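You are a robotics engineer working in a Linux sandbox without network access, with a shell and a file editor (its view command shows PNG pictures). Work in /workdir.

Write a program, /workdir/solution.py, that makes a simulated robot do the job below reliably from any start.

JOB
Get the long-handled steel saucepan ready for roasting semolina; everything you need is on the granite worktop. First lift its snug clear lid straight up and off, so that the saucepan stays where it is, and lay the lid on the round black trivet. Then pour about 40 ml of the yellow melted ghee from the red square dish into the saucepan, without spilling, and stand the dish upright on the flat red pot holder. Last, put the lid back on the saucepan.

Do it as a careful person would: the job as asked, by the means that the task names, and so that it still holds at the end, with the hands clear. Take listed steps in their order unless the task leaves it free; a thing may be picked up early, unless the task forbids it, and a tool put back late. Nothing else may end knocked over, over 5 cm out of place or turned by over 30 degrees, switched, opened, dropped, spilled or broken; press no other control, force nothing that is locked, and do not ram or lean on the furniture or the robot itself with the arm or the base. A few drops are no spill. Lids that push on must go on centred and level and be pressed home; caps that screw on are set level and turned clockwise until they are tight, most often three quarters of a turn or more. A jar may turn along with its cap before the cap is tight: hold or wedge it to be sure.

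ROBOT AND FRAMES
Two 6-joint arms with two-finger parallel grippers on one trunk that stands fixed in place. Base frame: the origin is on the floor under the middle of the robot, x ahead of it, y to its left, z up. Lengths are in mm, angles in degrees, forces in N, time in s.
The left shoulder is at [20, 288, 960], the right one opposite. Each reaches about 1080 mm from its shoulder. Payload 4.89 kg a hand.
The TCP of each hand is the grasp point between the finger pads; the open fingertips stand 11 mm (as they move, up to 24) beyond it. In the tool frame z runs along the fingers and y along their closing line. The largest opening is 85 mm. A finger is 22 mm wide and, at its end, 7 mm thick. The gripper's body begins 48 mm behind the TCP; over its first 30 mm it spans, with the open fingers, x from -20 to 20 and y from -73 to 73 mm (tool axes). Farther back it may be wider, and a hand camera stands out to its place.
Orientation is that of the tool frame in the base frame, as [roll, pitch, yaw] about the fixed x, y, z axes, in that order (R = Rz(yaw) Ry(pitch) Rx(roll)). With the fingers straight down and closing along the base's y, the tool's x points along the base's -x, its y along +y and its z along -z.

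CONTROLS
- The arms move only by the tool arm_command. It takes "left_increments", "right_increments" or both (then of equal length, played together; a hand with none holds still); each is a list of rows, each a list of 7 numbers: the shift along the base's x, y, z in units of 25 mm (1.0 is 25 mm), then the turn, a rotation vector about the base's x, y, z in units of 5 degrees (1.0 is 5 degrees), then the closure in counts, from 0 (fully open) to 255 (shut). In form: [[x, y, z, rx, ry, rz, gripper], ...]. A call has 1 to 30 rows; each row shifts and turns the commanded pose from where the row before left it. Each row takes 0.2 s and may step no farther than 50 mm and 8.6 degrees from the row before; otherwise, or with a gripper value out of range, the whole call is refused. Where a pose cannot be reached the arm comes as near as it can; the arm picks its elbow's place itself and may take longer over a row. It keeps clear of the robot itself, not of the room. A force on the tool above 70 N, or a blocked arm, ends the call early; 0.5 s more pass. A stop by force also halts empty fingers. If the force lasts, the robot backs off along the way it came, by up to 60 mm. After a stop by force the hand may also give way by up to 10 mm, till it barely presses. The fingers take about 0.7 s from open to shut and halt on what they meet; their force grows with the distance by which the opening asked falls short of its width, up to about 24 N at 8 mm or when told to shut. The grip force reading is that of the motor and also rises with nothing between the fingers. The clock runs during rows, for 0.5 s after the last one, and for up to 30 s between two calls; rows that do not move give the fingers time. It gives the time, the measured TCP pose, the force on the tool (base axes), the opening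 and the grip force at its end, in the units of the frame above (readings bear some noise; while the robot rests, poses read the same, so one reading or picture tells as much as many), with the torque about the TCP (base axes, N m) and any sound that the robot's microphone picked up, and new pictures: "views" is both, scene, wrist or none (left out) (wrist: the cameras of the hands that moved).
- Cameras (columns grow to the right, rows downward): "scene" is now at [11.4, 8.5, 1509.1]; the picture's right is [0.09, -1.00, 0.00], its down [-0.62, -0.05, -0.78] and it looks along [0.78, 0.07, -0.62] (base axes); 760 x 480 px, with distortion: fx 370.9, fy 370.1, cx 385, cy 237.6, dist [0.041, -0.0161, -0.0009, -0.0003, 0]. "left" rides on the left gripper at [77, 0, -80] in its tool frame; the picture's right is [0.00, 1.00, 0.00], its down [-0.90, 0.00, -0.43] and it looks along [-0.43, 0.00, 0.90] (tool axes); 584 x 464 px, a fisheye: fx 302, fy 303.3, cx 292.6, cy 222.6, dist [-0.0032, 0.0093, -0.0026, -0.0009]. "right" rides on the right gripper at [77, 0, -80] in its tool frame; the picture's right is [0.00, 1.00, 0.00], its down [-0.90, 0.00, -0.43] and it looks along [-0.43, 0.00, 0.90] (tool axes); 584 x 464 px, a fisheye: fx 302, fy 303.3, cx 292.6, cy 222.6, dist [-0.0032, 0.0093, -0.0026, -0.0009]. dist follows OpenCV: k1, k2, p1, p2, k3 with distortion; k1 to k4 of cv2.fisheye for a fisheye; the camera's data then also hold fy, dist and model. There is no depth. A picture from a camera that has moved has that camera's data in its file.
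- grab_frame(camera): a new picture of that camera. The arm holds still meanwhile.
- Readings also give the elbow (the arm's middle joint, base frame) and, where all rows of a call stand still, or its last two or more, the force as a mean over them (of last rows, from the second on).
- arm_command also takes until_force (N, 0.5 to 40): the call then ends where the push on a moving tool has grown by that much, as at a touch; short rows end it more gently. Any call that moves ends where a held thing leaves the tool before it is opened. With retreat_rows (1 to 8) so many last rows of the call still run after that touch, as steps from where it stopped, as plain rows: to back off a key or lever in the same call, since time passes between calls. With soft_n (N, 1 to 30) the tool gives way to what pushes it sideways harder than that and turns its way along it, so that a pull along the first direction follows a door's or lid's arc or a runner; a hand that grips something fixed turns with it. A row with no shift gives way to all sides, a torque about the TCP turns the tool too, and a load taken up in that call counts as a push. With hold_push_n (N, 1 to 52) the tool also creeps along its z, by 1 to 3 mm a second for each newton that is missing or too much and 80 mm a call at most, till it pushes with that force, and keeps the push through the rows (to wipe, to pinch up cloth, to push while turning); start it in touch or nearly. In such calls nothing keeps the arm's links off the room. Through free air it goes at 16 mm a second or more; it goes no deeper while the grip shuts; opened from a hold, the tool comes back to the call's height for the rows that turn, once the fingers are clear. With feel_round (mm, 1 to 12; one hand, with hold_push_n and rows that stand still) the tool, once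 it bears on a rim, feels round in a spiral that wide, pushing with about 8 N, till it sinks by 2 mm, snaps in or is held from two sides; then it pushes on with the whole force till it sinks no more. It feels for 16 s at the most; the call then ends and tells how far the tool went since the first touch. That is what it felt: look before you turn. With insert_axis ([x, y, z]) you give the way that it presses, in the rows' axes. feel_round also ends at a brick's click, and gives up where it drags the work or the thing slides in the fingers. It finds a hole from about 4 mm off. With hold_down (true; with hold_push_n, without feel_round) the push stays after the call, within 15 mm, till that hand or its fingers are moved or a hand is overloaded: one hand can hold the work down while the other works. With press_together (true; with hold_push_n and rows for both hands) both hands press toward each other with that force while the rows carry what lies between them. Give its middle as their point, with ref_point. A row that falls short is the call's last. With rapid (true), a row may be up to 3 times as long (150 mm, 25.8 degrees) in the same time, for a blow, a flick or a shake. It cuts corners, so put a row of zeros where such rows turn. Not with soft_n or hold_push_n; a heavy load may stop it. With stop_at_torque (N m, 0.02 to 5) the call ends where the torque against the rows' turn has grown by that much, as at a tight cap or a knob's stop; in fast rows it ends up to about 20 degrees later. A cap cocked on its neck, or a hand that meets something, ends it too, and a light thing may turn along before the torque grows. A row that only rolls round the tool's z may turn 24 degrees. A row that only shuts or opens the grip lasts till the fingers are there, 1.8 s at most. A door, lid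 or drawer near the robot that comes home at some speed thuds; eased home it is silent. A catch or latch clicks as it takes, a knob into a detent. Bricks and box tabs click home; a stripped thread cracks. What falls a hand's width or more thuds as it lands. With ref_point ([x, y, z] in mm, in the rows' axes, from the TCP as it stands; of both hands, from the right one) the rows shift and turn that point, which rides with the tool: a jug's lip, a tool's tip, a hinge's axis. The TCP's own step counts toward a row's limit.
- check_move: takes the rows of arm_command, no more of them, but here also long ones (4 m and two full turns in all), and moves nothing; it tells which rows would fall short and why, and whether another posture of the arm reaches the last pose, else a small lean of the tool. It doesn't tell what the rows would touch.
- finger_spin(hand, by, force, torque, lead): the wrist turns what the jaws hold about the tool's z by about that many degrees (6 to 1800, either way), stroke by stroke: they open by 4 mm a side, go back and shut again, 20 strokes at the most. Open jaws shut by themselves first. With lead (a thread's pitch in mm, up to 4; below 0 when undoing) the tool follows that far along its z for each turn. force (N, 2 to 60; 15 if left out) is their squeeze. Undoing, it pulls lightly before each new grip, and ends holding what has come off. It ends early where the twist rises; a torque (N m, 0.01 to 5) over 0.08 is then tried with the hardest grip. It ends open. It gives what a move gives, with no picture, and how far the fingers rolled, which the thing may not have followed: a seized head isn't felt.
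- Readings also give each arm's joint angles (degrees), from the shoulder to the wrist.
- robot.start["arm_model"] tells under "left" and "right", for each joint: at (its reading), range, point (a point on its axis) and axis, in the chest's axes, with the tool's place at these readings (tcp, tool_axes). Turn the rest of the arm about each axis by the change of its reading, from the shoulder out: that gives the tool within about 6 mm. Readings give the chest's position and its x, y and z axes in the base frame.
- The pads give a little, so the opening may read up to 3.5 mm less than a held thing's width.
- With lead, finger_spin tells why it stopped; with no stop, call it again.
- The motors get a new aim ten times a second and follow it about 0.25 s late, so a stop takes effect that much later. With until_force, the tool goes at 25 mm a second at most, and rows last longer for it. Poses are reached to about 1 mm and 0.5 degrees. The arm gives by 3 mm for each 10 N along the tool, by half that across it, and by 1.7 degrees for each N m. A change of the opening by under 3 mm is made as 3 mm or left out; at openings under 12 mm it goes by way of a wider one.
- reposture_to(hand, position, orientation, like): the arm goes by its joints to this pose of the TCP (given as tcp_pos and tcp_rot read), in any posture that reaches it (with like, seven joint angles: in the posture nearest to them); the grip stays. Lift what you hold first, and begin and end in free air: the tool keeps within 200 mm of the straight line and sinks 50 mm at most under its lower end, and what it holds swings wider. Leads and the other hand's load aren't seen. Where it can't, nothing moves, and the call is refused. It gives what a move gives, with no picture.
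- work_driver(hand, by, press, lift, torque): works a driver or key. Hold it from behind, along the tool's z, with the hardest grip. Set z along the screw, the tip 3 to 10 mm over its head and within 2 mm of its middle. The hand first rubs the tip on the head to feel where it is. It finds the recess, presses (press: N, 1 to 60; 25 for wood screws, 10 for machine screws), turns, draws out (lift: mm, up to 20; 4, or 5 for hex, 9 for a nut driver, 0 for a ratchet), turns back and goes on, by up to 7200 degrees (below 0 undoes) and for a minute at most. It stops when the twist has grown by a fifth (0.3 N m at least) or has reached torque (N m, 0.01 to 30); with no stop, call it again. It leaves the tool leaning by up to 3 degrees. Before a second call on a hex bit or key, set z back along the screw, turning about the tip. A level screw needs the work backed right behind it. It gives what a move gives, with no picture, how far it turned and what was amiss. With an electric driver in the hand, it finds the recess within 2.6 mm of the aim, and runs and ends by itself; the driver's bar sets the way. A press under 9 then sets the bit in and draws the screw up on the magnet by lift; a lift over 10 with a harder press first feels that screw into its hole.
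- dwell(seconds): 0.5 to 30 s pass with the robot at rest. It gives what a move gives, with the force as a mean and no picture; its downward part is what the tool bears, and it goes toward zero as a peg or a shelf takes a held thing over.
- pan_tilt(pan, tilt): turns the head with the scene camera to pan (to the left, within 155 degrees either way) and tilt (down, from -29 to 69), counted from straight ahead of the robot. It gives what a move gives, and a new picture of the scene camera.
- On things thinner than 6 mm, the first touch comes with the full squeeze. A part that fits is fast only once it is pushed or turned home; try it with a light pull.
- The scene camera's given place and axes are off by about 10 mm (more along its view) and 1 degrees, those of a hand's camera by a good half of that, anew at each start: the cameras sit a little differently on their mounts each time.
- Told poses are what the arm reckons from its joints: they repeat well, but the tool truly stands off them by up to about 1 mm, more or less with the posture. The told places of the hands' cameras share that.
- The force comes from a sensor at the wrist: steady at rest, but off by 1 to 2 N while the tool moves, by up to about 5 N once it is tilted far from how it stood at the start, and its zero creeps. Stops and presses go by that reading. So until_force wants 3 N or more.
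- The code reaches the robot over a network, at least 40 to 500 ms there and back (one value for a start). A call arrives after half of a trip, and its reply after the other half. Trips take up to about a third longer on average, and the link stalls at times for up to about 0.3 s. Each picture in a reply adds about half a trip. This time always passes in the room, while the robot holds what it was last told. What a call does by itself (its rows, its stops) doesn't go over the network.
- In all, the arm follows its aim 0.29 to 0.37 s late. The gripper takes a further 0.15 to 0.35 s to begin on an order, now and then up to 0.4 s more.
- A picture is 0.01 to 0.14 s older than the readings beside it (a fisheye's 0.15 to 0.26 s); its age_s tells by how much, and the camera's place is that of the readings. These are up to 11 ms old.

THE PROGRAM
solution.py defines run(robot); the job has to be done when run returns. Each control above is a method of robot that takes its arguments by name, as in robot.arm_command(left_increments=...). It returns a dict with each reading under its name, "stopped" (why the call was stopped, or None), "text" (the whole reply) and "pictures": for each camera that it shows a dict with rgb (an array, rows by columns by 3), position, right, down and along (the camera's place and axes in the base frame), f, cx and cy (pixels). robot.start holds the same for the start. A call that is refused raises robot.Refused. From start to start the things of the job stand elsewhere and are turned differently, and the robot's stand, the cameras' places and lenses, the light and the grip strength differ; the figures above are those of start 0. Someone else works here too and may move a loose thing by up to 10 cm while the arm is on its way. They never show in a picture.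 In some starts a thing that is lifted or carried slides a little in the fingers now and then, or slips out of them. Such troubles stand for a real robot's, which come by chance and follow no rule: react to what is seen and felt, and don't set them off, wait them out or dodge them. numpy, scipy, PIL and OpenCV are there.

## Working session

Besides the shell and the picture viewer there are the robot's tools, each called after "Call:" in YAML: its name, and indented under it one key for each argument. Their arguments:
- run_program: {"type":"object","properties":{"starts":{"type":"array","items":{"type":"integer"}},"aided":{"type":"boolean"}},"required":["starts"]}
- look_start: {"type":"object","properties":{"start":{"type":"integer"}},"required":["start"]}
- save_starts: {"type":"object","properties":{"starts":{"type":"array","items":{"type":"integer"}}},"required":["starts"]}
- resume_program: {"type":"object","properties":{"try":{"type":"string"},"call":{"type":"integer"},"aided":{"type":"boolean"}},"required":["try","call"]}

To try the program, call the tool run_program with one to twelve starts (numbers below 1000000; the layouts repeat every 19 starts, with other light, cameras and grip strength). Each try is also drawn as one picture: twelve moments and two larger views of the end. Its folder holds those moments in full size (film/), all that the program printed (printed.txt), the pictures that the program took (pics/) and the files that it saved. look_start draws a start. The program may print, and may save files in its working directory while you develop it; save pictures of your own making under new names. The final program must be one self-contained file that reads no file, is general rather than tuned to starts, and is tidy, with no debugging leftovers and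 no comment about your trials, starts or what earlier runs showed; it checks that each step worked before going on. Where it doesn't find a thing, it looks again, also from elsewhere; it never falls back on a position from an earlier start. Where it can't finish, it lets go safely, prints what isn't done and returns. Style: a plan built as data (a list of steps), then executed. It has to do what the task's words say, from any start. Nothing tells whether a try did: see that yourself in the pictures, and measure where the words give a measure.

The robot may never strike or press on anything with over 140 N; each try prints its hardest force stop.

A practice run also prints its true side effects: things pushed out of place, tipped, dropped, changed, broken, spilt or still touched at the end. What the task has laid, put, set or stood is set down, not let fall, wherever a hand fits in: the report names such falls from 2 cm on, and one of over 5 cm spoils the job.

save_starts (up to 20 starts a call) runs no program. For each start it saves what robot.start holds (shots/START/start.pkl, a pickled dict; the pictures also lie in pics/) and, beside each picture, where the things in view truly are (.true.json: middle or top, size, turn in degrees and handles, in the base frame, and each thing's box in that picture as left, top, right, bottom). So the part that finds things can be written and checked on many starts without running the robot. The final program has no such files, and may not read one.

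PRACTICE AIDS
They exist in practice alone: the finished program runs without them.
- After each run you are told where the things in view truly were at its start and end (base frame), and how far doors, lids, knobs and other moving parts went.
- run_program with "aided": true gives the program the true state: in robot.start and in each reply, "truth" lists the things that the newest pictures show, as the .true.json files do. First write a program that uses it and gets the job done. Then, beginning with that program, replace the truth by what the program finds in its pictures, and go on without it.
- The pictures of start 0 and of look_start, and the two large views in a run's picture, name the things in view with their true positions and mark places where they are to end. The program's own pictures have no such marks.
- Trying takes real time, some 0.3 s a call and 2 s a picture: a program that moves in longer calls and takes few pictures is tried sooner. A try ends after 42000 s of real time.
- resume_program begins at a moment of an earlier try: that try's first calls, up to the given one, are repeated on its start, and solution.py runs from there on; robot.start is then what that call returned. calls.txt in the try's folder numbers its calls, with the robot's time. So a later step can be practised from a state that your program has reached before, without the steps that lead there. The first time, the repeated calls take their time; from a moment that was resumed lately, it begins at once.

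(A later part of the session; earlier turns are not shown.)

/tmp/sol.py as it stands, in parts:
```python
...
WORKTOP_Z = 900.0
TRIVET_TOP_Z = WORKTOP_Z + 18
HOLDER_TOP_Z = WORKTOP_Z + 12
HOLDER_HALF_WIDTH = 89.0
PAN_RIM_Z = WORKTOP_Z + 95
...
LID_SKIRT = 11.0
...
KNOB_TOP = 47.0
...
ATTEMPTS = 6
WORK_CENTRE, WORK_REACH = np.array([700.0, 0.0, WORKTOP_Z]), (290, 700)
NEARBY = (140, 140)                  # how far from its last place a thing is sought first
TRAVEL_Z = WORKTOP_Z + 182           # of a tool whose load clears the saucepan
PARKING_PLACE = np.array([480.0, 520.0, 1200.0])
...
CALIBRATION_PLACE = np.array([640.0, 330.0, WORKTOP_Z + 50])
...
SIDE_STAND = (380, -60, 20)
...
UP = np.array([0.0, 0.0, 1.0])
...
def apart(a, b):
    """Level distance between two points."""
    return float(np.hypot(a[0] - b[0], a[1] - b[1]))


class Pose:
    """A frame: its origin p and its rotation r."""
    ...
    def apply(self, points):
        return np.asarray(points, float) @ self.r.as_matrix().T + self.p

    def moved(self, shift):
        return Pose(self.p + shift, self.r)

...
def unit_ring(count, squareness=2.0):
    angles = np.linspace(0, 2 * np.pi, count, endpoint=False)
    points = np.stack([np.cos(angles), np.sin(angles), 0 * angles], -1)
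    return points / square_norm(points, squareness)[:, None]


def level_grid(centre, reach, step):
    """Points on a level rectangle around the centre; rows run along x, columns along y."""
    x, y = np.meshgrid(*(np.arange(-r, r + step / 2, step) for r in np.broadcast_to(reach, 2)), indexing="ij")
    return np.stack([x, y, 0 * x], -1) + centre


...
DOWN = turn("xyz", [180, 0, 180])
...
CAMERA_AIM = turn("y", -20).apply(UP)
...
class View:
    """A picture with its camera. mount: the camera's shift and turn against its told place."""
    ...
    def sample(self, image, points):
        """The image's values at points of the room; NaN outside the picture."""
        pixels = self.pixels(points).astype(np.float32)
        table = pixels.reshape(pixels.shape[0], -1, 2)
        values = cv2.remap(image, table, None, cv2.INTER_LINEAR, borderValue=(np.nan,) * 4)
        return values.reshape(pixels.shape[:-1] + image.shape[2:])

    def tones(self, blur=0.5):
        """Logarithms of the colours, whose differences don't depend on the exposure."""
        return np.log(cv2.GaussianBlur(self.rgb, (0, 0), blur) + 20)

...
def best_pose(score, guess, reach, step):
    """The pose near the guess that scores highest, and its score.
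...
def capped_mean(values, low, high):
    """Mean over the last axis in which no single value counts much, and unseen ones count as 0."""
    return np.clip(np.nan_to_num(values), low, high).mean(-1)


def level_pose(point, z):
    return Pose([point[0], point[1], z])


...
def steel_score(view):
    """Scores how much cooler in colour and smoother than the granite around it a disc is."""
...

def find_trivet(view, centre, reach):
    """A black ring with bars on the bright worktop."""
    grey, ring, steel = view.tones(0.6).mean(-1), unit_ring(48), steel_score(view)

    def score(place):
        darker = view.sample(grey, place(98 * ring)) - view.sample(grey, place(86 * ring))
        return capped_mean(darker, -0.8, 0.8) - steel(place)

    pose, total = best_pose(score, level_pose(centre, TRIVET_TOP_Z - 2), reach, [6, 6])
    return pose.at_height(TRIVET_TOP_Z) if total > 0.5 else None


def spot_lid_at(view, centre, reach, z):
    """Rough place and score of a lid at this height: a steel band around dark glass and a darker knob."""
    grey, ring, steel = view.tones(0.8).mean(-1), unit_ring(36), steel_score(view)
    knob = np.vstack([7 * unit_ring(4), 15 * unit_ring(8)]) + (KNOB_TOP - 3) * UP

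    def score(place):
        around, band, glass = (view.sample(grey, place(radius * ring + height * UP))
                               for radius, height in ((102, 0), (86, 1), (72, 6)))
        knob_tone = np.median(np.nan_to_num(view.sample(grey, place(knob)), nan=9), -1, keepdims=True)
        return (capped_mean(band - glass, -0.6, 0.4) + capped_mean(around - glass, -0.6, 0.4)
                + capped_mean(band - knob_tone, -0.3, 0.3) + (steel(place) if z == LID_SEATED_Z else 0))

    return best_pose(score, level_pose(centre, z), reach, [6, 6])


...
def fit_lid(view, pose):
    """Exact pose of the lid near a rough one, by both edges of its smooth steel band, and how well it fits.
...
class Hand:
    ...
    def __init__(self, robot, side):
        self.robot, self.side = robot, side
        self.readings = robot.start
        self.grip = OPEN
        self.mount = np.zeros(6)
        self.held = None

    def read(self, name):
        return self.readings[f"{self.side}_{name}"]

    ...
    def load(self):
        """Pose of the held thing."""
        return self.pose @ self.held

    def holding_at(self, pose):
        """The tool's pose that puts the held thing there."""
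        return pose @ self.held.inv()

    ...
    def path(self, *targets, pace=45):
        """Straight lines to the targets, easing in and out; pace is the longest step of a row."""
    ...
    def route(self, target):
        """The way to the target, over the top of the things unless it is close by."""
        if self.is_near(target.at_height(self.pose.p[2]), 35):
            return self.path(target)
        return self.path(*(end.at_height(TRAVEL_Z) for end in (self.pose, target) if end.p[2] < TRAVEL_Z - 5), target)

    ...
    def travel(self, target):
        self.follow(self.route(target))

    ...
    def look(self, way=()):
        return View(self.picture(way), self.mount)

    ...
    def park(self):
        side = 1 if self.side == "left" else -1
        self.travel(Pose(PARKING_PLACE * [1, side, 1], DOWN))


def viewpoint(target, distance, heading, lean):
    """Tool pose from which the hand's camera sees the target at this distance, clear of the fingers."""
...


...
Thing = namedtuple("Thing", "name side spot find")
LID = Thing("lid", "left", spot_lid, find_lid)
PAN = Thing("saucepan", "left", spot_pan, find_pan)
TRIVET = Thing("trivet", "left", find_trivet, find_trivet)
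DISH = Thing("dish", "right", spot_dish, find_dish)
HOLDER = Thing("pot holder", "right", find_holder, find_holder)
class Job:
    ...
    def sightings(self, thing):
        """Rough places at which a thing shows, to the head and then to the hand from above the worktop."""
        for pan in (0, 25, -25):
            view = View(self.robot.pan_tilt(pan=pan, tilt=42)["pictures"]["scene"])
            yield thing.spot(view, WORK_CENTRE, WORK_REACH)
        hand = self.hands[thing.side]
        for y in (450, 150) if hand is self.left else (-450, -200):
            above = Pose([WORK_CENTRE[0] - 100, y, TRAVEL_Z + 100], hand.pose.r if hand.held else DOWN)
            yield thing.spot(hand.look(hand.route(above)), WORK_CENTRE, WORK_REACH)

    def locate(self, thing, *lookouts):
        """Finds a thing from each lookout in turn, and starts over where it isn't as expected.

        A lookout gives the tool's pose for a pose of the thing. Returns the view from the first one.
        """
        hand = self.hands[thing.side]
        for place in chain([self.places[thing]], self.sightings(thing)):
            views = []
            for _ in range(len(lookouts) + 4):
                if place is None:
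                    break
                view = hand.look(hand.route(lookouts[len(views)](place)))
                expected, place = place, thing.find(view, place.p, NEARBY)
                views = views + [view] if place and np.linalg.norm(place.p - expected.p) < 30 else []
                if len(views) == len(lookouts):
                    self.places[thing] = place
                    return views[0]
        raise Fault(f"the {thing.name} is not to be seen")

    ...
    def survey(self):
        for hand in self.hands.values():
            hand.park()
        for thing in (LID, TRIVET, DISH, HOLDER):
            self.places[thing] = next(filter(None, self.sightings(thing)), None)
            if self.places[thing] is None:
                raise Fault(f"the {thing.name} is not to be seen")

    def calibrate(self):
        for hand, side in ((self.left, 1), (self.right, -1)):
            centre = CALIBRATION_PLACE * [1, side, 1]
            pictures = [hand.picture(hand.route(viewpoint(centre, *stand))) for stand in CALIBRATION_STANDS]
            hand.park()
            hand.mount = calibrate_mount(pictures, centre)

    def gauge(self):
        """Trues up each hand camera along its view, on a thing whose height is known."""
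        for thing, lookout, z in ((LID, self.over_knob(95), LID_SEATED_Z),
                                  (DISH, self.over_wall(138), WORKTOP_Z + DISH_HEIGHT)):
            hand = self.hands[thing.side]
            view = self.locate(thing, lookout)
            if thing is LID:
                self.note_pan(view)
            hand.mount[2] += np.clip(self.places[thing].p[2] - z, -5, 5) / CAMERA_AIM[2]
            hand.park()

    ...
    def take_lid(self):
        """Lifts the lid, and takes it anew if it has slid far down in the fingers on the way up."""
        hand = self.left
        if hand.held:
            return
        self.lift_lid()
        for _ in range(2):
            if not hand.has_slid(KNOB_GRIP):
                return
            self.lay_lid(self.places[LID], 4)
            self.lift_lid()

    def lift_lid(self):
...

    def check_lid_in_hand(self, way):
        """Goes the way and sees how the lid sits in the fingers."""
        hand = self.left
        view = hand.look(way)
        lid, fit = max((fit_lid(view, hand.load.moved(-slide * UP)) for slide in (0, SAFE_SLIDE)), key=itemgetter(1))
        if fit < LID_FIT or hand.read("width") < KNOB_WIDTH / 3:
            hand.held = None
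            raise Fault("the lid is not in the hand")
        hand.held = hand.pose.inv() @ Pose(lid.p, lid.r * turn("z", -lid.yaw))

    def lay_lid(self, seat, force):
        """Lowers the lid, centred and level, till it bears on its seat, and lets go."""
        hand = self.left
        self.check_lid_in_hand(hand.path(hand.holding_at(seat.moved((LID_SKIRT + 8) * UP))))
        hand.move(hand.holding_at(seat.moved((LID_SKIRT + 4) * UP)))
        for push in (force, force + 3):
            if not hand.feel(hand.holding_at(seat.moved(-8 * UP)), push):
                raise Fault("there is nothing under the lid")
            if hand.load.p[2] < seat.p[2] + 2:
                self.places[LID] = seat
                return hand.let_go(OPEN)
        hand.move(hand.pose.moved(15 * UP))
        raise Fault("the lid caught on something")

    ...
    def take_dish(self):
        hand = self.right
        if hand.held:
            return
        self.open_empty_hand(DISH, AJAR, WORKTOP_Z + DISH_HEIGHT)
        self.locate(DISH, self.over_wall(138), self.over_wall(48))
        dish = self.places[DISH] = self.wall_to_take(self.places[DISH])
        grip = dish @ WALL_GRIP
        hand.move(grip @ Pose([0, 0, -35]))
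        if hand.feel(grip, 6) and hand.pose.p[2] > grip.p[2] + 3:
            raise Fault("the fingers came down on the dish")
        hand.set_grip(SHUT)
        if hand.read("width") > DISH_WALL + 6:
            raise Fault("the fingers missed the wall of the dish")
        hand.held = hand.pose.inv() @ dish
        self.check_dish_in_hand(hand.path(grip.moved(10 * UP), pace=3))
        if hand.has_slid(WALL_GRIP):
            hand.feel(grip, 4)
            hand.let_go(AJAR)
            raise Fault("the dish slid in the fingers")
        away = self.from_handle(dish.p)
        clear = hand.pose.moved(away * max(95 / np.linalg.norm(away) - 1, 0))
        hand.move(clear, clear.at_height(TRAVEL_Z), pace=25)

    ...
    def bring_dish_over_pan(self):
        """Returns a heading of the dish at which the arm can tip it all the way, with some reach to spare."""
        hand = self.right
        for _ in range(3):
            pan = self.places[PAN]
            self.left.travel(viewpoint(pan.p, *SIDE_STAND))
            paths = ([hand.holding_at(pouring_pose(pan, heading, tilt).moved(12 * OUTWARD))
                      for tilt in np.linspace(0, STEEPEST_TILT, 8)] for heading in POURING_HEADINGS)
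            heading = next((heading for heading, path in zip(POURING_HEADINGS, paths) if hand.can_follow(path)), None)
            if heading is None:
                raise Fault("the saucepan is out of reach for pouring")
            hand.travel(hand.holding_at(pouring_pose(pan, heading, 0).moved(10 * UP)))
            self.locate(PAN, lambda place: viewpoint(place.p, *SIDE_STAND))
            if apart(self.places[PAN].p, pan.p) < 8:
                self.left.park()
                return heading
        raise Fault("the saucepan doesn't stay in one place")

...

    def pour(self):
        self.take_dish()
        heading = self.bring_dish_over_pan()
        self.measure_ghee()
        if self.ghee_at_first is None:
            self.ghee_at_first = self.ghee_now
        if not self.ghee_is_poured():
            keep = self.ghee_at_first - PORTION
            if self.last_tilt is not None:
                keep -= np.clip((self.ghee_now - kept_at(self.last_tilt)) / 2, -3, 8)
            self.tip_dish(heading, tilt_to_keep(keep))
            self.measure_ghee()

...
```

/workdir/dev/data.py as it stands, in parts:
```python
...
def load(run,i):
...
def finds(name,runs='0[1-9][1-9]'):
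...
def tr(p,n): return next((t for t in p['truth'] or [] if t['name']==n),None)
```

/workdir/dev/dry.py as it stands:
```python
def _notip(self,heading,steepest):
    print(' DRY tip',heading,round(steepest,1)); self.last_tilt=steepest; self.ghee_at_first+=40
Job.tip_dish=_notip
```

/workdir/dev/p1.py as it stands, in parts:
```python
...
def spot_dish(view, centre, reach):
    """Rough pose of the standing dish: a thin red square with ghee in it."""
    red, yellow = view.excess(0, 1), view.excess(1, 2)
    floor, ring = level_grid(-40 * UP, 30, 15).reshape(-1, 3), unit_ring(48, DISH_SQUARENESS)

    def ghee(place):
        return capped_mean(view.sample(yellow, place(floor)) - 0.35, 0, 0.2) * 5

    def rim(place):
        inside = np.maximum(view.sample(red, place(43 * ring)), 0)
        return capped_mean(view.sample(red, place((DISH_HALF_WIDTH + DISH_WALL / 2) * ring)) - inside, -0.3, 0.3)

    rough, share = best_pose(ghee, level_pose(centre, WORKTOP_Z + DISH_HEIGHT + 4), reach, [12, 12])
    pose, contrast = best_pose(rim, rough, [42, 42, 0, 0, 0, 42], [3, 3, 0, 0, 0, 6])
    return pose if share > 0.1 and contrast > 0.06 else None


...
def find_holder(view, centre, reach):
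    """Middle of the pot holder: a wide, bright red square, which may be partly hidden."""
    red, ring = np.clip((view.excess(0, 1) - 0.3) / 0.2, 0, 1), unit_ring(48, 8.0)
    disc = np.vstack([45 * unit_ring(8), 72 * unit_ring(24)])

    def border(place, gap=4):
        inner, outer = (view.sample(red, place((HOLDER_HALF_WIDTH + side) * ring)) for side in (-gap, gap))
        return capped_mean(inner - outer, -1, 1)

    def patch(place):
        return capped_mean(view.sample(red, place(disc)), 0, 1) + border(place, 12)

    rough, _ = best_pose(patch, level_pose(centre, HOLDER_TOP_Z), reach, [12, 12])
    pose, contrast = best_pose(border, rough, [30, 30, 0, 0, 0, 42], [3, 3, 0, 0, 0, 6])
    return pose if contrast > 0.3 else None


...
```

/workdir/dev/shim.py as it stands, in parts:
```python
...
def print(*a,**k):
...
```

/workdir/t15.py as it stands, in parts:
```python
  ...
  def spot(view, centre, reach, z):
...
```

View /workdir/v.png

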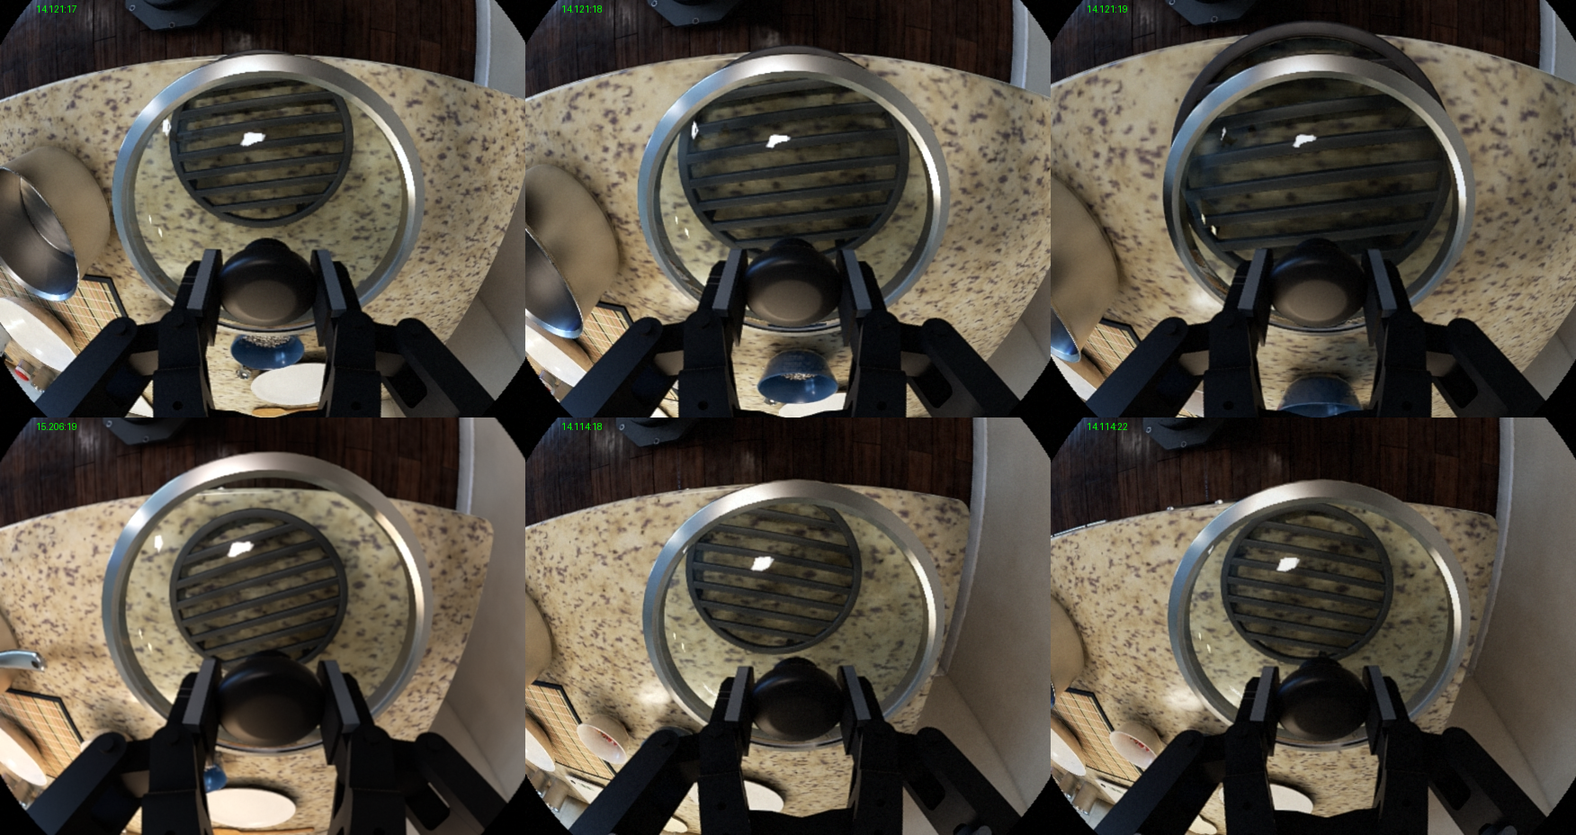

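```bash
cd /workdir; cat > dev/margins.py <<'EOF'
import glob,re,sys,numpy as np
from collections import defaultdict
D=defaultdict(list); E=defaultdict(list)
for f in sorted(glob.glob(f'/workdir/runs/{sys.argv[1]}_*/log.txt')):
    key=f.split('/')[-2]
    for l in open(f):
        m=re.match(r' find (.*) pic (\d+) (.*)err (\[.*?\]|None) (\[.*\])',l)
        if m:
            if m.group(3).startswith('None'): print('NONE',key,l.strip()[:100]); continue
            s=eval(m.group(5)); n=m.group(1)
            for k,v in enumerate(s[:4]): D[n,len(s),k].append((v,key[2:],m.group(2)))
            if m.group(4)!='None': E[n].append((max(abs(float(x)) for x in m.group(4)[1:-1].split()),key[2:],m.group(2)))
        m=re.match(r' held (\w+) pic (\d+) .* ([\d.]+)$',l.strip('\n'))
        if m: D['held '+m.group(1),1,0].append((float(m.group(3)),key[2:],m.group(2)))
for k,v in sorted(D.items()):
    v.sort(); print(k,len(v),'median',v[len(v)//2][0],v[:4])
for k,v in E.items(): v.sort(reverse=True); print('err',k,v[:5])
EOF
python dev/margins.py '01[45]' | grep -v "NONE 015_start210"; python dev/sum.py 15 | grep -v "DRY\|GHEE\|Done\|handle" | grep -A12 "205\|206" | head -40; grep -h "find saucepan" runs/015_*/log.txt | cut -c1-130
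```

```text
NONE 014_start114 find trivet pic 18 None err None [0.47] cpu 0.09
NONE 014_start114 find trivet pic 20 None err None [0.49] cpu 0.07
('dish', 3, 0) 102 median 1.0 [(0.87, '5_start202', '22'), (0.87, '5_start207', '22'), (0.88, '4_start114', '27'), (0.9, '5_start204', '22')]
('dish', 3, 1) 102 median 0.21 [(0.16, '4_start115', '33'), (0.16, '4_start116', '22'), (0.16, '4_start117', '34'), (0.16, '4_start122', '22')]
('dish', 3, 2) 102 median 0.29 [(0.15, '4_start117', '32'), (0.23, '4_start117', '38'), (0.24, '4_start124', '26'), (0.25, '5_start200', '22')]
('held left', 1, 0) 93 median 0.67 [(0.56, '4_start117', '41'), (0.58, '5_start201', '19'), (0.59, '4_start119', '19'), (0.6, '4_start117', '20')]
('held right', 1, 0) 128 median 0.22 [(0.18, '4_start124', '31'), (0.19, '4_start117', '28'), (0.19, '4_start118', '27'), (0.19, '4_start124', '32')]
('lid', 2, 0) 169 median 1.1 [(0.84, '4_start120', '38'), (0.87, '4_start115', '40'), (0.88, '4_start114', '44'), (0.88, '4_start119', '50')]
('lid', 2, 1) 169 median 0.69 [(0.61, '4_start119', '14'), (0.61, '4_start119', '50'), (0.61, '5_start201', '30'), (0.61, '5_start210', '14')]
('lid', 8, 0) 2 median 0.7 [(0.62, '5_start205', '34'), (0.7, '5_start206', '36')]
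('lid', 8, 1) 2 median 0.39 [(0.23, '5_start206', '36'), (0.39, '5_start205', '34')]
('lid', 8, 2) 2 median 0.41 [(0.4, '5_start205', '34'), (0.41, '5_start206', '36')]
('lid', 8, 3) 2 median 0.36 [(0.25, '5_start206', '36'), (0.36, '5_start205', '34')]
('pot holder', 2, 0) 28 median 1.89 [(1.48, '4_start120', '29'), (1.56, '4_start123', '29'), (1.56, '5_start202', '27'), (1.6, '4_start119', '41')]
('pot holder', 2, 1) 28 median 0.88 [(0.77, '4_start125', '29'), (0.81, '4_start115', '30'), (0.82, '4_start118', '29'), (0.82, '5_start208', '27')]
('saucepan', 2, 0) 33 median 0.51 [(0.46, '5_start201', '34'), (0.46, '5_start207', '34'), (0.48, '5_start202', '34'), (0.48, '5_start203', '34')]
('saucepan', 2, 1) 33 median 0.54 [(0.51, '5_start201', '34'), (0.51, '5_start202', '34'), (0.51, '5_start207', '34'), (0.51, '5_start208', '33')]
('saucepan', 3, 0) 43 median 0.33 [(0.27, '4_start119', '24'), (0.27, '4_start119', '26'), (0.27, '4_start119', '28'), (0.27, '4_start119', '31')]
('saucepan', 3, 1) 43 median 0.32 [(0.21, '4_start119', '28'), (0.22, '4_start119', '24'), (0.23, '4_start119', '26'), (0.23, '4_start119', '31')]
('saucepan', 3, 2) 43 median 0.49 [(0.23, '4_start119', '24'), (0.23, '4_start119', '28'), (0.24, '4_start119', '26'), (0.38, '4_start119', '31')]
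('trivet', 1, 0) 48 median 0.64 [(0.53, '4_start121', '18'), (0.54, '5_start203', '18'), (0.55, '4_start119', '17'), (0.55, '5_start207', '18')]
err lid [(2.1, '4_start122', '12'), (1.8, '4_start114', '15'), (1.7, '5_start208', '12'), (1.6, '4_start114', '44'), (1.6, '4_start114', '25')]
err dish [(9.9, '4_start117', '32'), (2.9, '5_start206', '15'), (2.6, '5_start206', '14'), (2.2, '5_start211', '13'), (1.6, '5_start209', '22')]
err trivet [(22.1, '4_start121', '17'), (21.2, '4_start121', '18'), (8.3, '4_start116', '18'), (7.9, '4_start123', '18'), (7.3, '4_start125', '18')]
err saucepan [(123.3, '4_start119', '28'), (122.4, '4_start119', '24'), (120.0, '4_start119', '26'), (5.8, '4_start120', '24'), (5.0, '4_start119', '31')]
err pot holder [(13.6, '5_start200', '27'), (12.9, '5_start206', '29'), (12.6, '5_start204', '27'), (12.5, '4_start122', '29'), (12.5, '4_start114', '34')]
== 015_start205
       check right hand would fall short: row 6, 7, 8 (row 6: the arm would meet the other arm; short by 8.0 mm and 7.0 degrees; another posture of the arm reaches the last pose)
       check right hand would fall short: row 6, 7, 8 (row 6: the arm would meet the other arm; short by 4.0 mm and 4.0 degrees; another posture of the arm reaches the last pose)
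    held right pic 29 [-0.6  2.4 -7. ] [ 1.  -0.9 -0.7] tilt 1.5 err [ 0.8  1.  -1. ] 0.23
       180.7 l 7 [723.1, 541.6, 1082.2] [180.0, 0.1, 180.0] F [0.2, -0.4, -0.9] w 0.0  stopped in row 6 (left hand): the held thing left the tool; the commanded p
   put the lid back on the saucepan: the left hand stopped short: stopped in row 6 (left hand): the held thing left the tool; the commanded pose is now the measured one
    held left pic 40 [ 0.6 -0.9 -5.4] [-0.4  0.4 -0.1] tilt 0.7 err [-0.2  0.3  0.3] 0.71
== 015_start206
    find dish pic 14 (array([ 658.6, -184.3,  945.8]), 6.3, 0.2) err [2.6 0.7] [0.99, 0.17, 0.28] cpu 0.54
    find dish pic 15 (array([ 658.9, -184.4,  945.7]), 6.3, 0.2) err [2.9 0.6] [1.0, 0.17, 0.29] cpu 0.45
    held right pic 25 [ 1.3  1.3 -0.7] [ 1.9 -0.2  0. ] tilt 1.9 err [ 1.3  2.4 -3.5] 0.22
       check right hand would fall short: row 6, 7, 8 (row 6: the arm would meet the other arm; short by 10.0 mm and 8.0 degrees; another posture of the arm reaches the last pose)
       check right hand would fall short: row 6, 7, 8 (row 6: the arm would meet the other arm; short by 6.0 mm and 5.0 degrees; another posture of the arm reaches the last pose)
    find pot holder pic 29 (array([ 597.1, -428.2,  912. ]), -16.6, 0.0) err [-12.9   5.8] [1.77, 0.84] cpu 0.1
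    held right pic 31 [ 0.7  1.5 -2.8] [ 1.3 -0.3 -0.1] tilt 0.3 err [ 0.9  1.2 -2.8] 0.21
       169.2 l 7 [601.6, 478.1, 1075.7] [179.6, 0.2, -179.9] F [-0.3, 0.0, -0.4] w 2.0  stopped in row 5 (left hand): the held thing left the tool; the commanded p
   put the lid back on the saucepan: the left hand stopped short: stopped in row 5 (left hand): the held thing left the tool; the commanded pose is now the measured one
    held left pic 42 [-0.5 -4.3 -2.7] [-4.8 -0.1 -0. ] tilt 4.7 err [-1.7 -0.7  0.1] 0.69
== 015_start207
       check right hand would fall short: row 6, 7, 8 (row 6: the arm would meet the other arm; short by 8.0 mm and 6.0 degrees; another posture of the arm reaches the last pose)
 find saucepan pic 24 (array([586.8,   2.3, 995. ]), 0.0, 0.0) err [ 0.2 -0.1] [0.52, 0.55] cpu 1.53
 find saucepan pic 33 (array([587. ,   2.2, 995. ]), 0.0, 0.0) err [ 0.4 -0.3] [0.53, 0.57] cpu 1.55
 find saucepan pic 34 (array([586.6,   2. , 995. ]), 0.0, 0.0) err [-0.1 -0.5] [0.49, 0.53] cpu 1.45
 find saucepan pic 24 (array([648.1, 101.1, 995. ]), 0.0, 0.0) err [-1.9  1.1] [0.51, 0.54] cpu 1.36
 find saucepan pic 33 (array([649.5, 100.8, 995. ]), 0.0, 0.0) err [-0.5  0.8] [0.51, 0.55] cpu 1.46
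 find saucepan pic 34 (array([649.1, 100.6, 995. ]), 0.0, 0.0) err [-0.9  0.6] [0.46, 0.51] cpu 1.47
 find saucepan pic 24 (array([695.7,  90.7, 995. ]), 0.0, 0.0) err [-1.9  0.6] [0.51, 0.54] cpu 1.36
 find saucepan pic 33 (array([696.4,  90.6, 995. ]), 0.0, 0.0) err [-1.3  0.5] [0.52, 0.54] cpu 1.41
 find saucepan pic 34 (array([696.7,  90.2, 995. ]), 0.0, 0.0) err [-1.   0.1] [0.48, 0.51] cpu 1.43
 find saucepan pic 24 (array([599.4, 100.4, 995. ]), 0.0, 0.0) err [-0.6  0.4] [0.56, 0.6] cpu 1.36
 find saucepan pic 33 (array([600. , 100.1, 995. ]), 0.0, 0.0) err [-0.   0.1] [0.54, 0.59] cpu 1.51
 find saucepan pic 34 (array([599.9,  99.8, 995. ]), 0.0, 0.0) err [-0.1 -0.2] [0.48, 0.54] cpu 1.39
 find saucepan pic 24 (array([559.9, 184.9, 995. ]), 0.0, 0.0) err [-2.7  1.9] [0.56, 0.58] cpu 1.36
 find saucepan pic 33 (array([560.7, 183.7, 995. ]), 0.0, 0.0) err [-1.9  0.7] [0.57, 0.6] cpu 1.55
 find saucepan pic 34 (array([560.1, 183.6, 995. ]), 0.0, 0.0) err [-2.4  0.6] [0.5, 0.55] cpu 1.48
 find saucepan pic 25 (array([699.5,  51.5, 995. ]), 0.0, 0.0) err [-0.5  1.5] [0.49, 0.53] cpu 1.38
 find saucepan pic 38 (array([699.8,  50.7, 995. ]), 0.0, 0.0) err [-0.2  0.7] [0.5, 0.53] cpu 1.36
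 find saucepan pic 39 (array([699.7,  50.3, 995. ]), 0.0, 0.0) err [-0.3  0.3] [0.48, 0.52] cpu 1.41
 find saucepan pic 26 (array([662.5,  10.1, 995. ]), 0.0, 0.0) err [-1.1  0.3] [0.5, 0.53] cpu 1.63
 find saucepan pic 40 (array([663.4,  10.3, 995. ]), 0.0, 0.0) err [-0.2  0.5] [0.54, 0.57] cpu 1.38
 find saucepan pic 41 (array([662.9,   9.7, 995. ]), 0.0, 0.0) err [-0.6 -0.1] [0.51, 0.54] cpu 1.58
 find saucepan pic 24 (array([697.8, 131.6, 995. ]), 0.0, 0.0) err [-0.3  1.2] [0.55, 0.58] cpu 1.43
 find saucepan pic 33 (array([698.6, 130.9, 995. ]), 0.0, 0.0) err [0.5 0.5] [0.49, 0.54] cpu 1.49
 find saucepan pic 34 (array([698.4, 131.1, 995. ]), 0.0, 0.0) err [0.3 0.7] [0.46, 0.51] cpu 1.42
 find saucepan pic 24 (array([699.7, 101.1, 995. ]), 0.0, 0.0) err [-0.3  1.1] [0.49, 0.53] cpu 1.49
 find saucepan pic 33 (array([700. ,  99.9, 995. ]), 0.0, 0.0) err [-0.  -0.1] [0.48, 0.51] cpu 1.49
 find saucepan pic 34 (array([700.1, 100.1, 995. ]), 0.0, 0.0) err [0.1 0.1] [0.48, 0.52] cpu 1.44
 find saucepan pic 24 (array([649. , 101.6, 995. ]), 0.0, 0.0) err [-1.   1.6] [0.57, 0.61] cpu 1.48
 find saucepan pic 33 (array([649.8, 100.7, 995. ]), 0.0, 0.0) err [-0.2  0.7] [0.55, 0.58] cpu 1.45
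 find saucepan pic 34 (array([649.7, 100.9, 995. ]), 0.0, 0.0) err [-0.3  0.9] [0.52, 0.56] cpu 1.39
 find saucepan pic 24 (array([698.5, 101.6, 995. ]), 0.0, 0.0) err [-1.5  1.6] [0.54, 0.57] cpu 1.39
 find saucepan pic 33 (array([699. , 100.5, 995. ]), 0.0, 0.0) err [-1.   0.5] [0.51, 0.56] cpu 1.41
 find saucepan pic 34 (array([699. , 100.8, 995. ]), 0.0, 0.0) err [-1.   0.8] [0.49, 0.53] cpu 1.43
```

```bash
cd /workdir; python - <<'EOF'
p1=open('dev/p1.py').read(); p2=open('dev/p2.py').read()
def rep(s,a,b):
    assert s.count(a)==1,(a,s.count(a))
    return s.replace(a,b)
a=p1.index("def find_trivet("); b=p1.index("def spot_lid_at(")
p1=p1[:a]+'''def spot_trivet(view, centre, reach):
    """Rough place of the trivet: a black ring with bars on the bright worktop."""
    grey, ring, steel = view.tones(0.6).mean(-1), unit_ring(48), steel_score(view)

    def score(place):
        around, within = (view.sample(grey, place((TRIVET_RADIUS + side) * ring)) for side in (8, -4))
        return capped_mean(around - within, -0.8, 0.8) - steel(place)

    pose, total = best_pose(score, level_pose(centre, TRIVET_TOP_Z), reach, [6, 6])
    return pose if total > 0.4 else None


def find_trivet(view, centre, reach):
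    """Exact middle of the trivet, by the edge between its ring and the yellowish granite."""
    warm, ring = view.tones(0.8) @ np.float32([1, 1, -1]), unit_ring(72)

    def score(place):
        bands = [view.sample(warm, place((TRIVET_RADIUS + side) * ring)) for side in (10, 3, -3, -7)]
        return 2 * capped_mean(np.minimum(*bands[:2]) - np.maximum(*bands[2:]), 0, 0.5)

    pose, total = best_pose(score, level_pose(centre, TRIVET_TOP_Z), reach, [3, 3])
    return pose if total > 0.4 else None


'''+p1[b:]
p1=rep(p1,"TRIVET_TOP_Z = WORKTOP_Z + 18\n","TRIVET_TOP_Z = WORKTOP_Z + 18\nTRIVET_RADIUS = 90.0\n")
p1=rep(p1,"WORK_CENTRE, WORK_REACH = np.array([700.0, 0.0, WORKTOP_Z]), (290, 700)\n",
 "WORK_CENTRE, WORK_REACH = np.array([700.0, 250.0, WORKTOP_Z]), (290, 480)     # places are those of the left hand\n")
p1=rep(p1,"TRAVEL_Z = WORKTOP_Z + 182","ASIDES = [(0, 0, 0), (-15, 0, 10), (0, 15, 10), (15, 0, 10), (0, -15, 10), (0, 0, 25)]     # for second looks\nTRAVEL_Z = WORKTOP_Z + 182")
p2=rep(p2,'TRIVET = Thing("trivet", "left", find_trivet, find_trivet)','TRIVET = Thing("trivet", "left", spot_trivet, find_trivet)')
p2=rep(p2,'''        self.robot, self.side = robot, side
''','''        self.robot, self.side = robot, side
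        self.mirror = np.array([1, 1 if side == "left" else -1, 1])
''')
p2=rep(p2,'''        side = 1 if self.side == "left" else -1
        self.travel(Pose(PARKING_PLACE * [1, side, 1], DOWN))
''','''        self.travel(Pose(PARKING_PLACE * self.mirror, DOWN))
''')
a=p2.index("        for pan in (0, 25, -25):"); b=p2.index("    def locate(")
p2=p2[:a]+'''        hand = self.hands[thing.side]
        centre = WORK_CENTRE * hand.mirror
        for pan in (0, 25, -25):
            view = View(self.robot.pan_tilt(pan=pan, tilt=42)["pictures"]["scene"])
            yield thing.spot(view, centre, WORK_REACH)
        for y in (450, 170):
            above = Pose(hand.mirror * [600, y, TRAVEL_Z + 100], hand.pose.r if hand.held else DOWN)
            yield thing.spot(hand.look(hand.route(above)), centre, WORK_REACH)

'''+p2[b:]
p2=rep(p2,"        for place in chain([self.places[thing]], self.sightings(thing)):","        for aside, place in zip(ASIDES, chain([self.places[thing]], self.sightings(thing))):")
p2=rep(p2,"hand.look(hand.route(lookouts[len(views)](place)))","hand.look(hand.route(lookouts[len(views)](place).moved(aside)))")
p2=rep(p2,'''        for hand, side in ((self.left, 1), (self.right, -1)):
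            centre = CALIBRATION_PLACE * [1, side, 1]
''','''        for hand in self.hands.values():
            centre = CALIBRATION_PLACE * hand.mirror
''')
p2=rep(p2,"z, -5, 5) / CAMERA_AIM[2]","z, -8, 8) / CAMERA_AIM[2]")
p2=rep(p2,'''        """Lifts the lid, and takes it anew if it has slid far down in the fingers on the way up."""
        hand = self.left
        if hand.held:
            return
        self.lift_lid()
''','''        """Lifts the lid, and takes it anew if it has slid far down in the fingers."""
        hand = self.left
        if hand.held:
            self.check_lid_in_hand()
        else:
            self.lift_lid()
''')
p2=rep(p2,"    def check_lid_in_hand(self, way):","    def check_lid_in_hand(self, way=()):")
p2=rep(p2,"self.check_lid_in_hand(hand.path(hand.holding_at(seat.moved((LID_SKIRT + 8) * UP))))","self.check_lid_in_hand(hand.route(hand.holding_at(seat.moved((LID_SKIRT + 8) * UP))))")
p2=rep(p2,'''        hand = self.right
        for _ in range(3):
            pan = self.places[PAN]
            self.left.travel(viewpoint(pan.p, *SIDE_STAND))
''','''        hand = self.right
        for _ in range(3):
            pan = self.places[PAN]
''')
p2=rep(p2,'''            if apart(self.places[PAN].p, pan.p) < 8:
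                self.left.park()
''','''            self.left.park()
            if apart(self.places[PAN].p, pan.p) < 8:
''')
p2=rep(p2,'''    def pour(self):
        self.take_dish()
''','''    def pour(self):
        self.left.park()
        self.take_dish()
''')
open('dev/p1.py','w').write(p1); open('dev/p2.py','w').write(p2)
EOF
cat dev/p1.py dev/p2.py > /tmp/sol.py; cat > dev/t33.py <<'EOF'
import sys,glob,pickle,os; sys.path[:0]=['/tmp','/workdir/dev']
from sol import *
import sol
from data import *
S=[]; bp=sol.best_pose
def spy(*a):
    r=bp(*a); S.append(r[1]); return r
sol.best_pose=spy
def show(n,v): v.sort(); print(n,len(v),'median',round(v[len(v)//2][0],2),[(round(a,2),*b) for a,*b in v[:4]])
V=[];E=[]
for key,i in finds('find trivet','01[1-5]'):
    p=load(key,i); t=tr(load(key,0),'trivet')
    if t is None or (key=='15.210' and i not in(17,35,39)): continue
    c=np.array(t['centre']); S.clear(); r=find_trivet(View(p,p['mount']),c+[20,-20,0],NEARBY); V.append((S[0],key,i)); E.append((-apart(r.p,c) if r else -999,key,i))
show('trivet',V); show('err',E)
V=[]
for key,i in finds('find lid','01[3-5]'):
    p=load(key,i); t=tr(p,'saucepan lid')
    if t is None or t['tilt']>2: continue
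    view=View(p,p['mount']); lid,_=fit_lid(view,Pose(np.array(t['centre'])-[0,0,18.3]))
    grey = view.tones(0.8).mean(-1)
    top = view.sample(grey, lid.apply(level_grid((KNOB_TOP - 3) * UP, 9, 3)))
    band = view.sample(grey, lid.apply(86 * unit_ring(36)[None] + UP))
    V.append((float(np.median(np.nan_to_num(band)) - np.percentile(np.nan_to_num(top, nan=9), 90)),key,i))
show('knob',V)
from collections import defaultdict
D=defaultdict(list)
for f in sorted(glob.glob('/workdir/runs/01[3-5]*/f000_scene_.pkl')):
    p=pickle.load(open(f,'rb')); view=View(p); key=f[14:26]
    for th,n in ((LID,'saucepan lid'),(TRIVET,'trivet'),(DISH,'red square dish'),(HOLDER,'pot holder')):
        S.clear(); r=th.spot(view,WORK_CENTRE*[1,1 if th.side=='left' else -1,1],WORK_REACH); t=tr(p,n)
        for k,s in enumerate(S): D[n,k].append((s,key))
        if t: D[n,'err'].append((-apart(r.p,t['centre']) if r else -999,key))
for k,v in D.items(): show(k,v)
EOF
time python dev/t33.py; grep -h "mounts" runs/015_*/log.txt | paste - - | awk '{print $4,$10,"->",$17,$23}'
```

```text
trivet 128 median 0.76 [(np.float64(0.49), '14.121', 18), (np.float64(0.64), '11.9', 18), (np.float64(0.64), '12.11', 18), (np.float64(0.66), '15.209', 17)]
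err 128 median -1.97 [(-4.77, '13.18', 17), (-4.49, '14.114', 23), (-4.25, '13.100', 18), (-3.7, '11.6', 22)]
knob 261 median 0.82 [(0.5, '13.104', 31), (0.54, '13.103', 15), (0.54, '15.204', 31), (0.55, '14.117', 40)]
('saucepan lid', 0) 36 median 1.1 [(np.float64(0.95), '015_start204'), (np.float64(1.02), '013_start101'), (np.float64(1.04), '014_start119'), (np.float64(1.05), '013_start106')]
('saucepan lid', 'err') 36 median -13.18 [(-31.41, '013_start105'), (-30.13, '013_start106'), (-29.05, '015_start206'), (-26.53, '014_start125')]
('trivet', 0) 36 median 1.05 [(np.float64(0.87), '014_start117'), (np.float64(0.89), '013_start100'), (np.float64(0.9), '013_start106'), (np.float64(0.91), '014_start114')]
('trivet', 'err') 36 median -18.37 [(-71.03, '013_start106'), (-58.49, '013_start105'), (-41.69, '013_start100'), (-33.68, '015_start210')]
('red square dish', 0) 36 median 0.6 [(np.float64(0.37), '015_start208'), (np.float64(0.43), '013_start20/'), (np.float64(0.44), '013_start18/'), (np.float64(0.45), '013_start107')]
('red square dish', 1) 36 median 0.13 [(np.float64(0.09), '014_start125'), (np.float64(0.09), '013_start107'), (np.float64(0.11), '014_start118'), (np.float64(0.11), '013_start102')]
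('red square dish', 'err') 36 median -14.16 [(-34.55, '014_start115'), (-30.47, '015_start206'), (-30.3, '014_start114'), (-24.26, '015_start202')]
('pot holder', 0) 36 median 1.61 [(np.float64(1.28), '014_start123'), (np.float64(1.32), '015_start205'), (np.float64(1.35), '013_start107'), (np.float64(1.4), '013_start101')]
('pot holder', 1) 36 median 0.65 [(np.float64(0.38), '015_start208'), (np.float64(0.45), '015_start205'), (np.float64(0.51), '014_start125'), (np.float64(0.53), '014_start122')]
('pot holder', 'err') 36 median -15.91 [(-44.3, '015_start206'), (-41.7, '014_start115'), (-35.1, '015_start200'), (-32.52, '014_start123')]
1.0, 8.68, -> 2.56, 4.28,
-0.32, 10.1, -> -2.21, 11.16,
-11.11, 6.59, -> -12.77, 5.85,
9.07, -4.35, -> 9.88, -6.33,
-1.19, -5.56, -> -0.34, -5.42,
-7.55, 1.58, -> -9.07, -3.1,
15.26, 6.5, -> 12.65, 1.18,
10.5, 5.38, -> 9.43, 4.69,
-6.95, 4.57, -> -10.88, 6.3,
0.85, 1.17, -> 0.35, -3.04,
7.15, 5.16, -> 4.55, 6.62,
10.62, 2.76, -> 8.67, -2.56,
real	2m41.454s
user	3m17.922s
sys	0m17.324s
```

```bash
cd /workdir; sed -i 's/share > 0.1 and contrast > 0.06/share > 0.1 and contrast > 0.04/; s/return pose if contrast > 0.3 else None/return pose if contrast > 0.22 else None/' dev/p1.py; grep -n "contrast >" dev/p1.py; cat dev/p1.py dev/p2.py dev/shim.py dev/dry.py > solution.py
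```

```text
486:    return pose if share > 0.1 and contrast > 0.04 else None
535:    return pose if contrast > 0.22 else None
```

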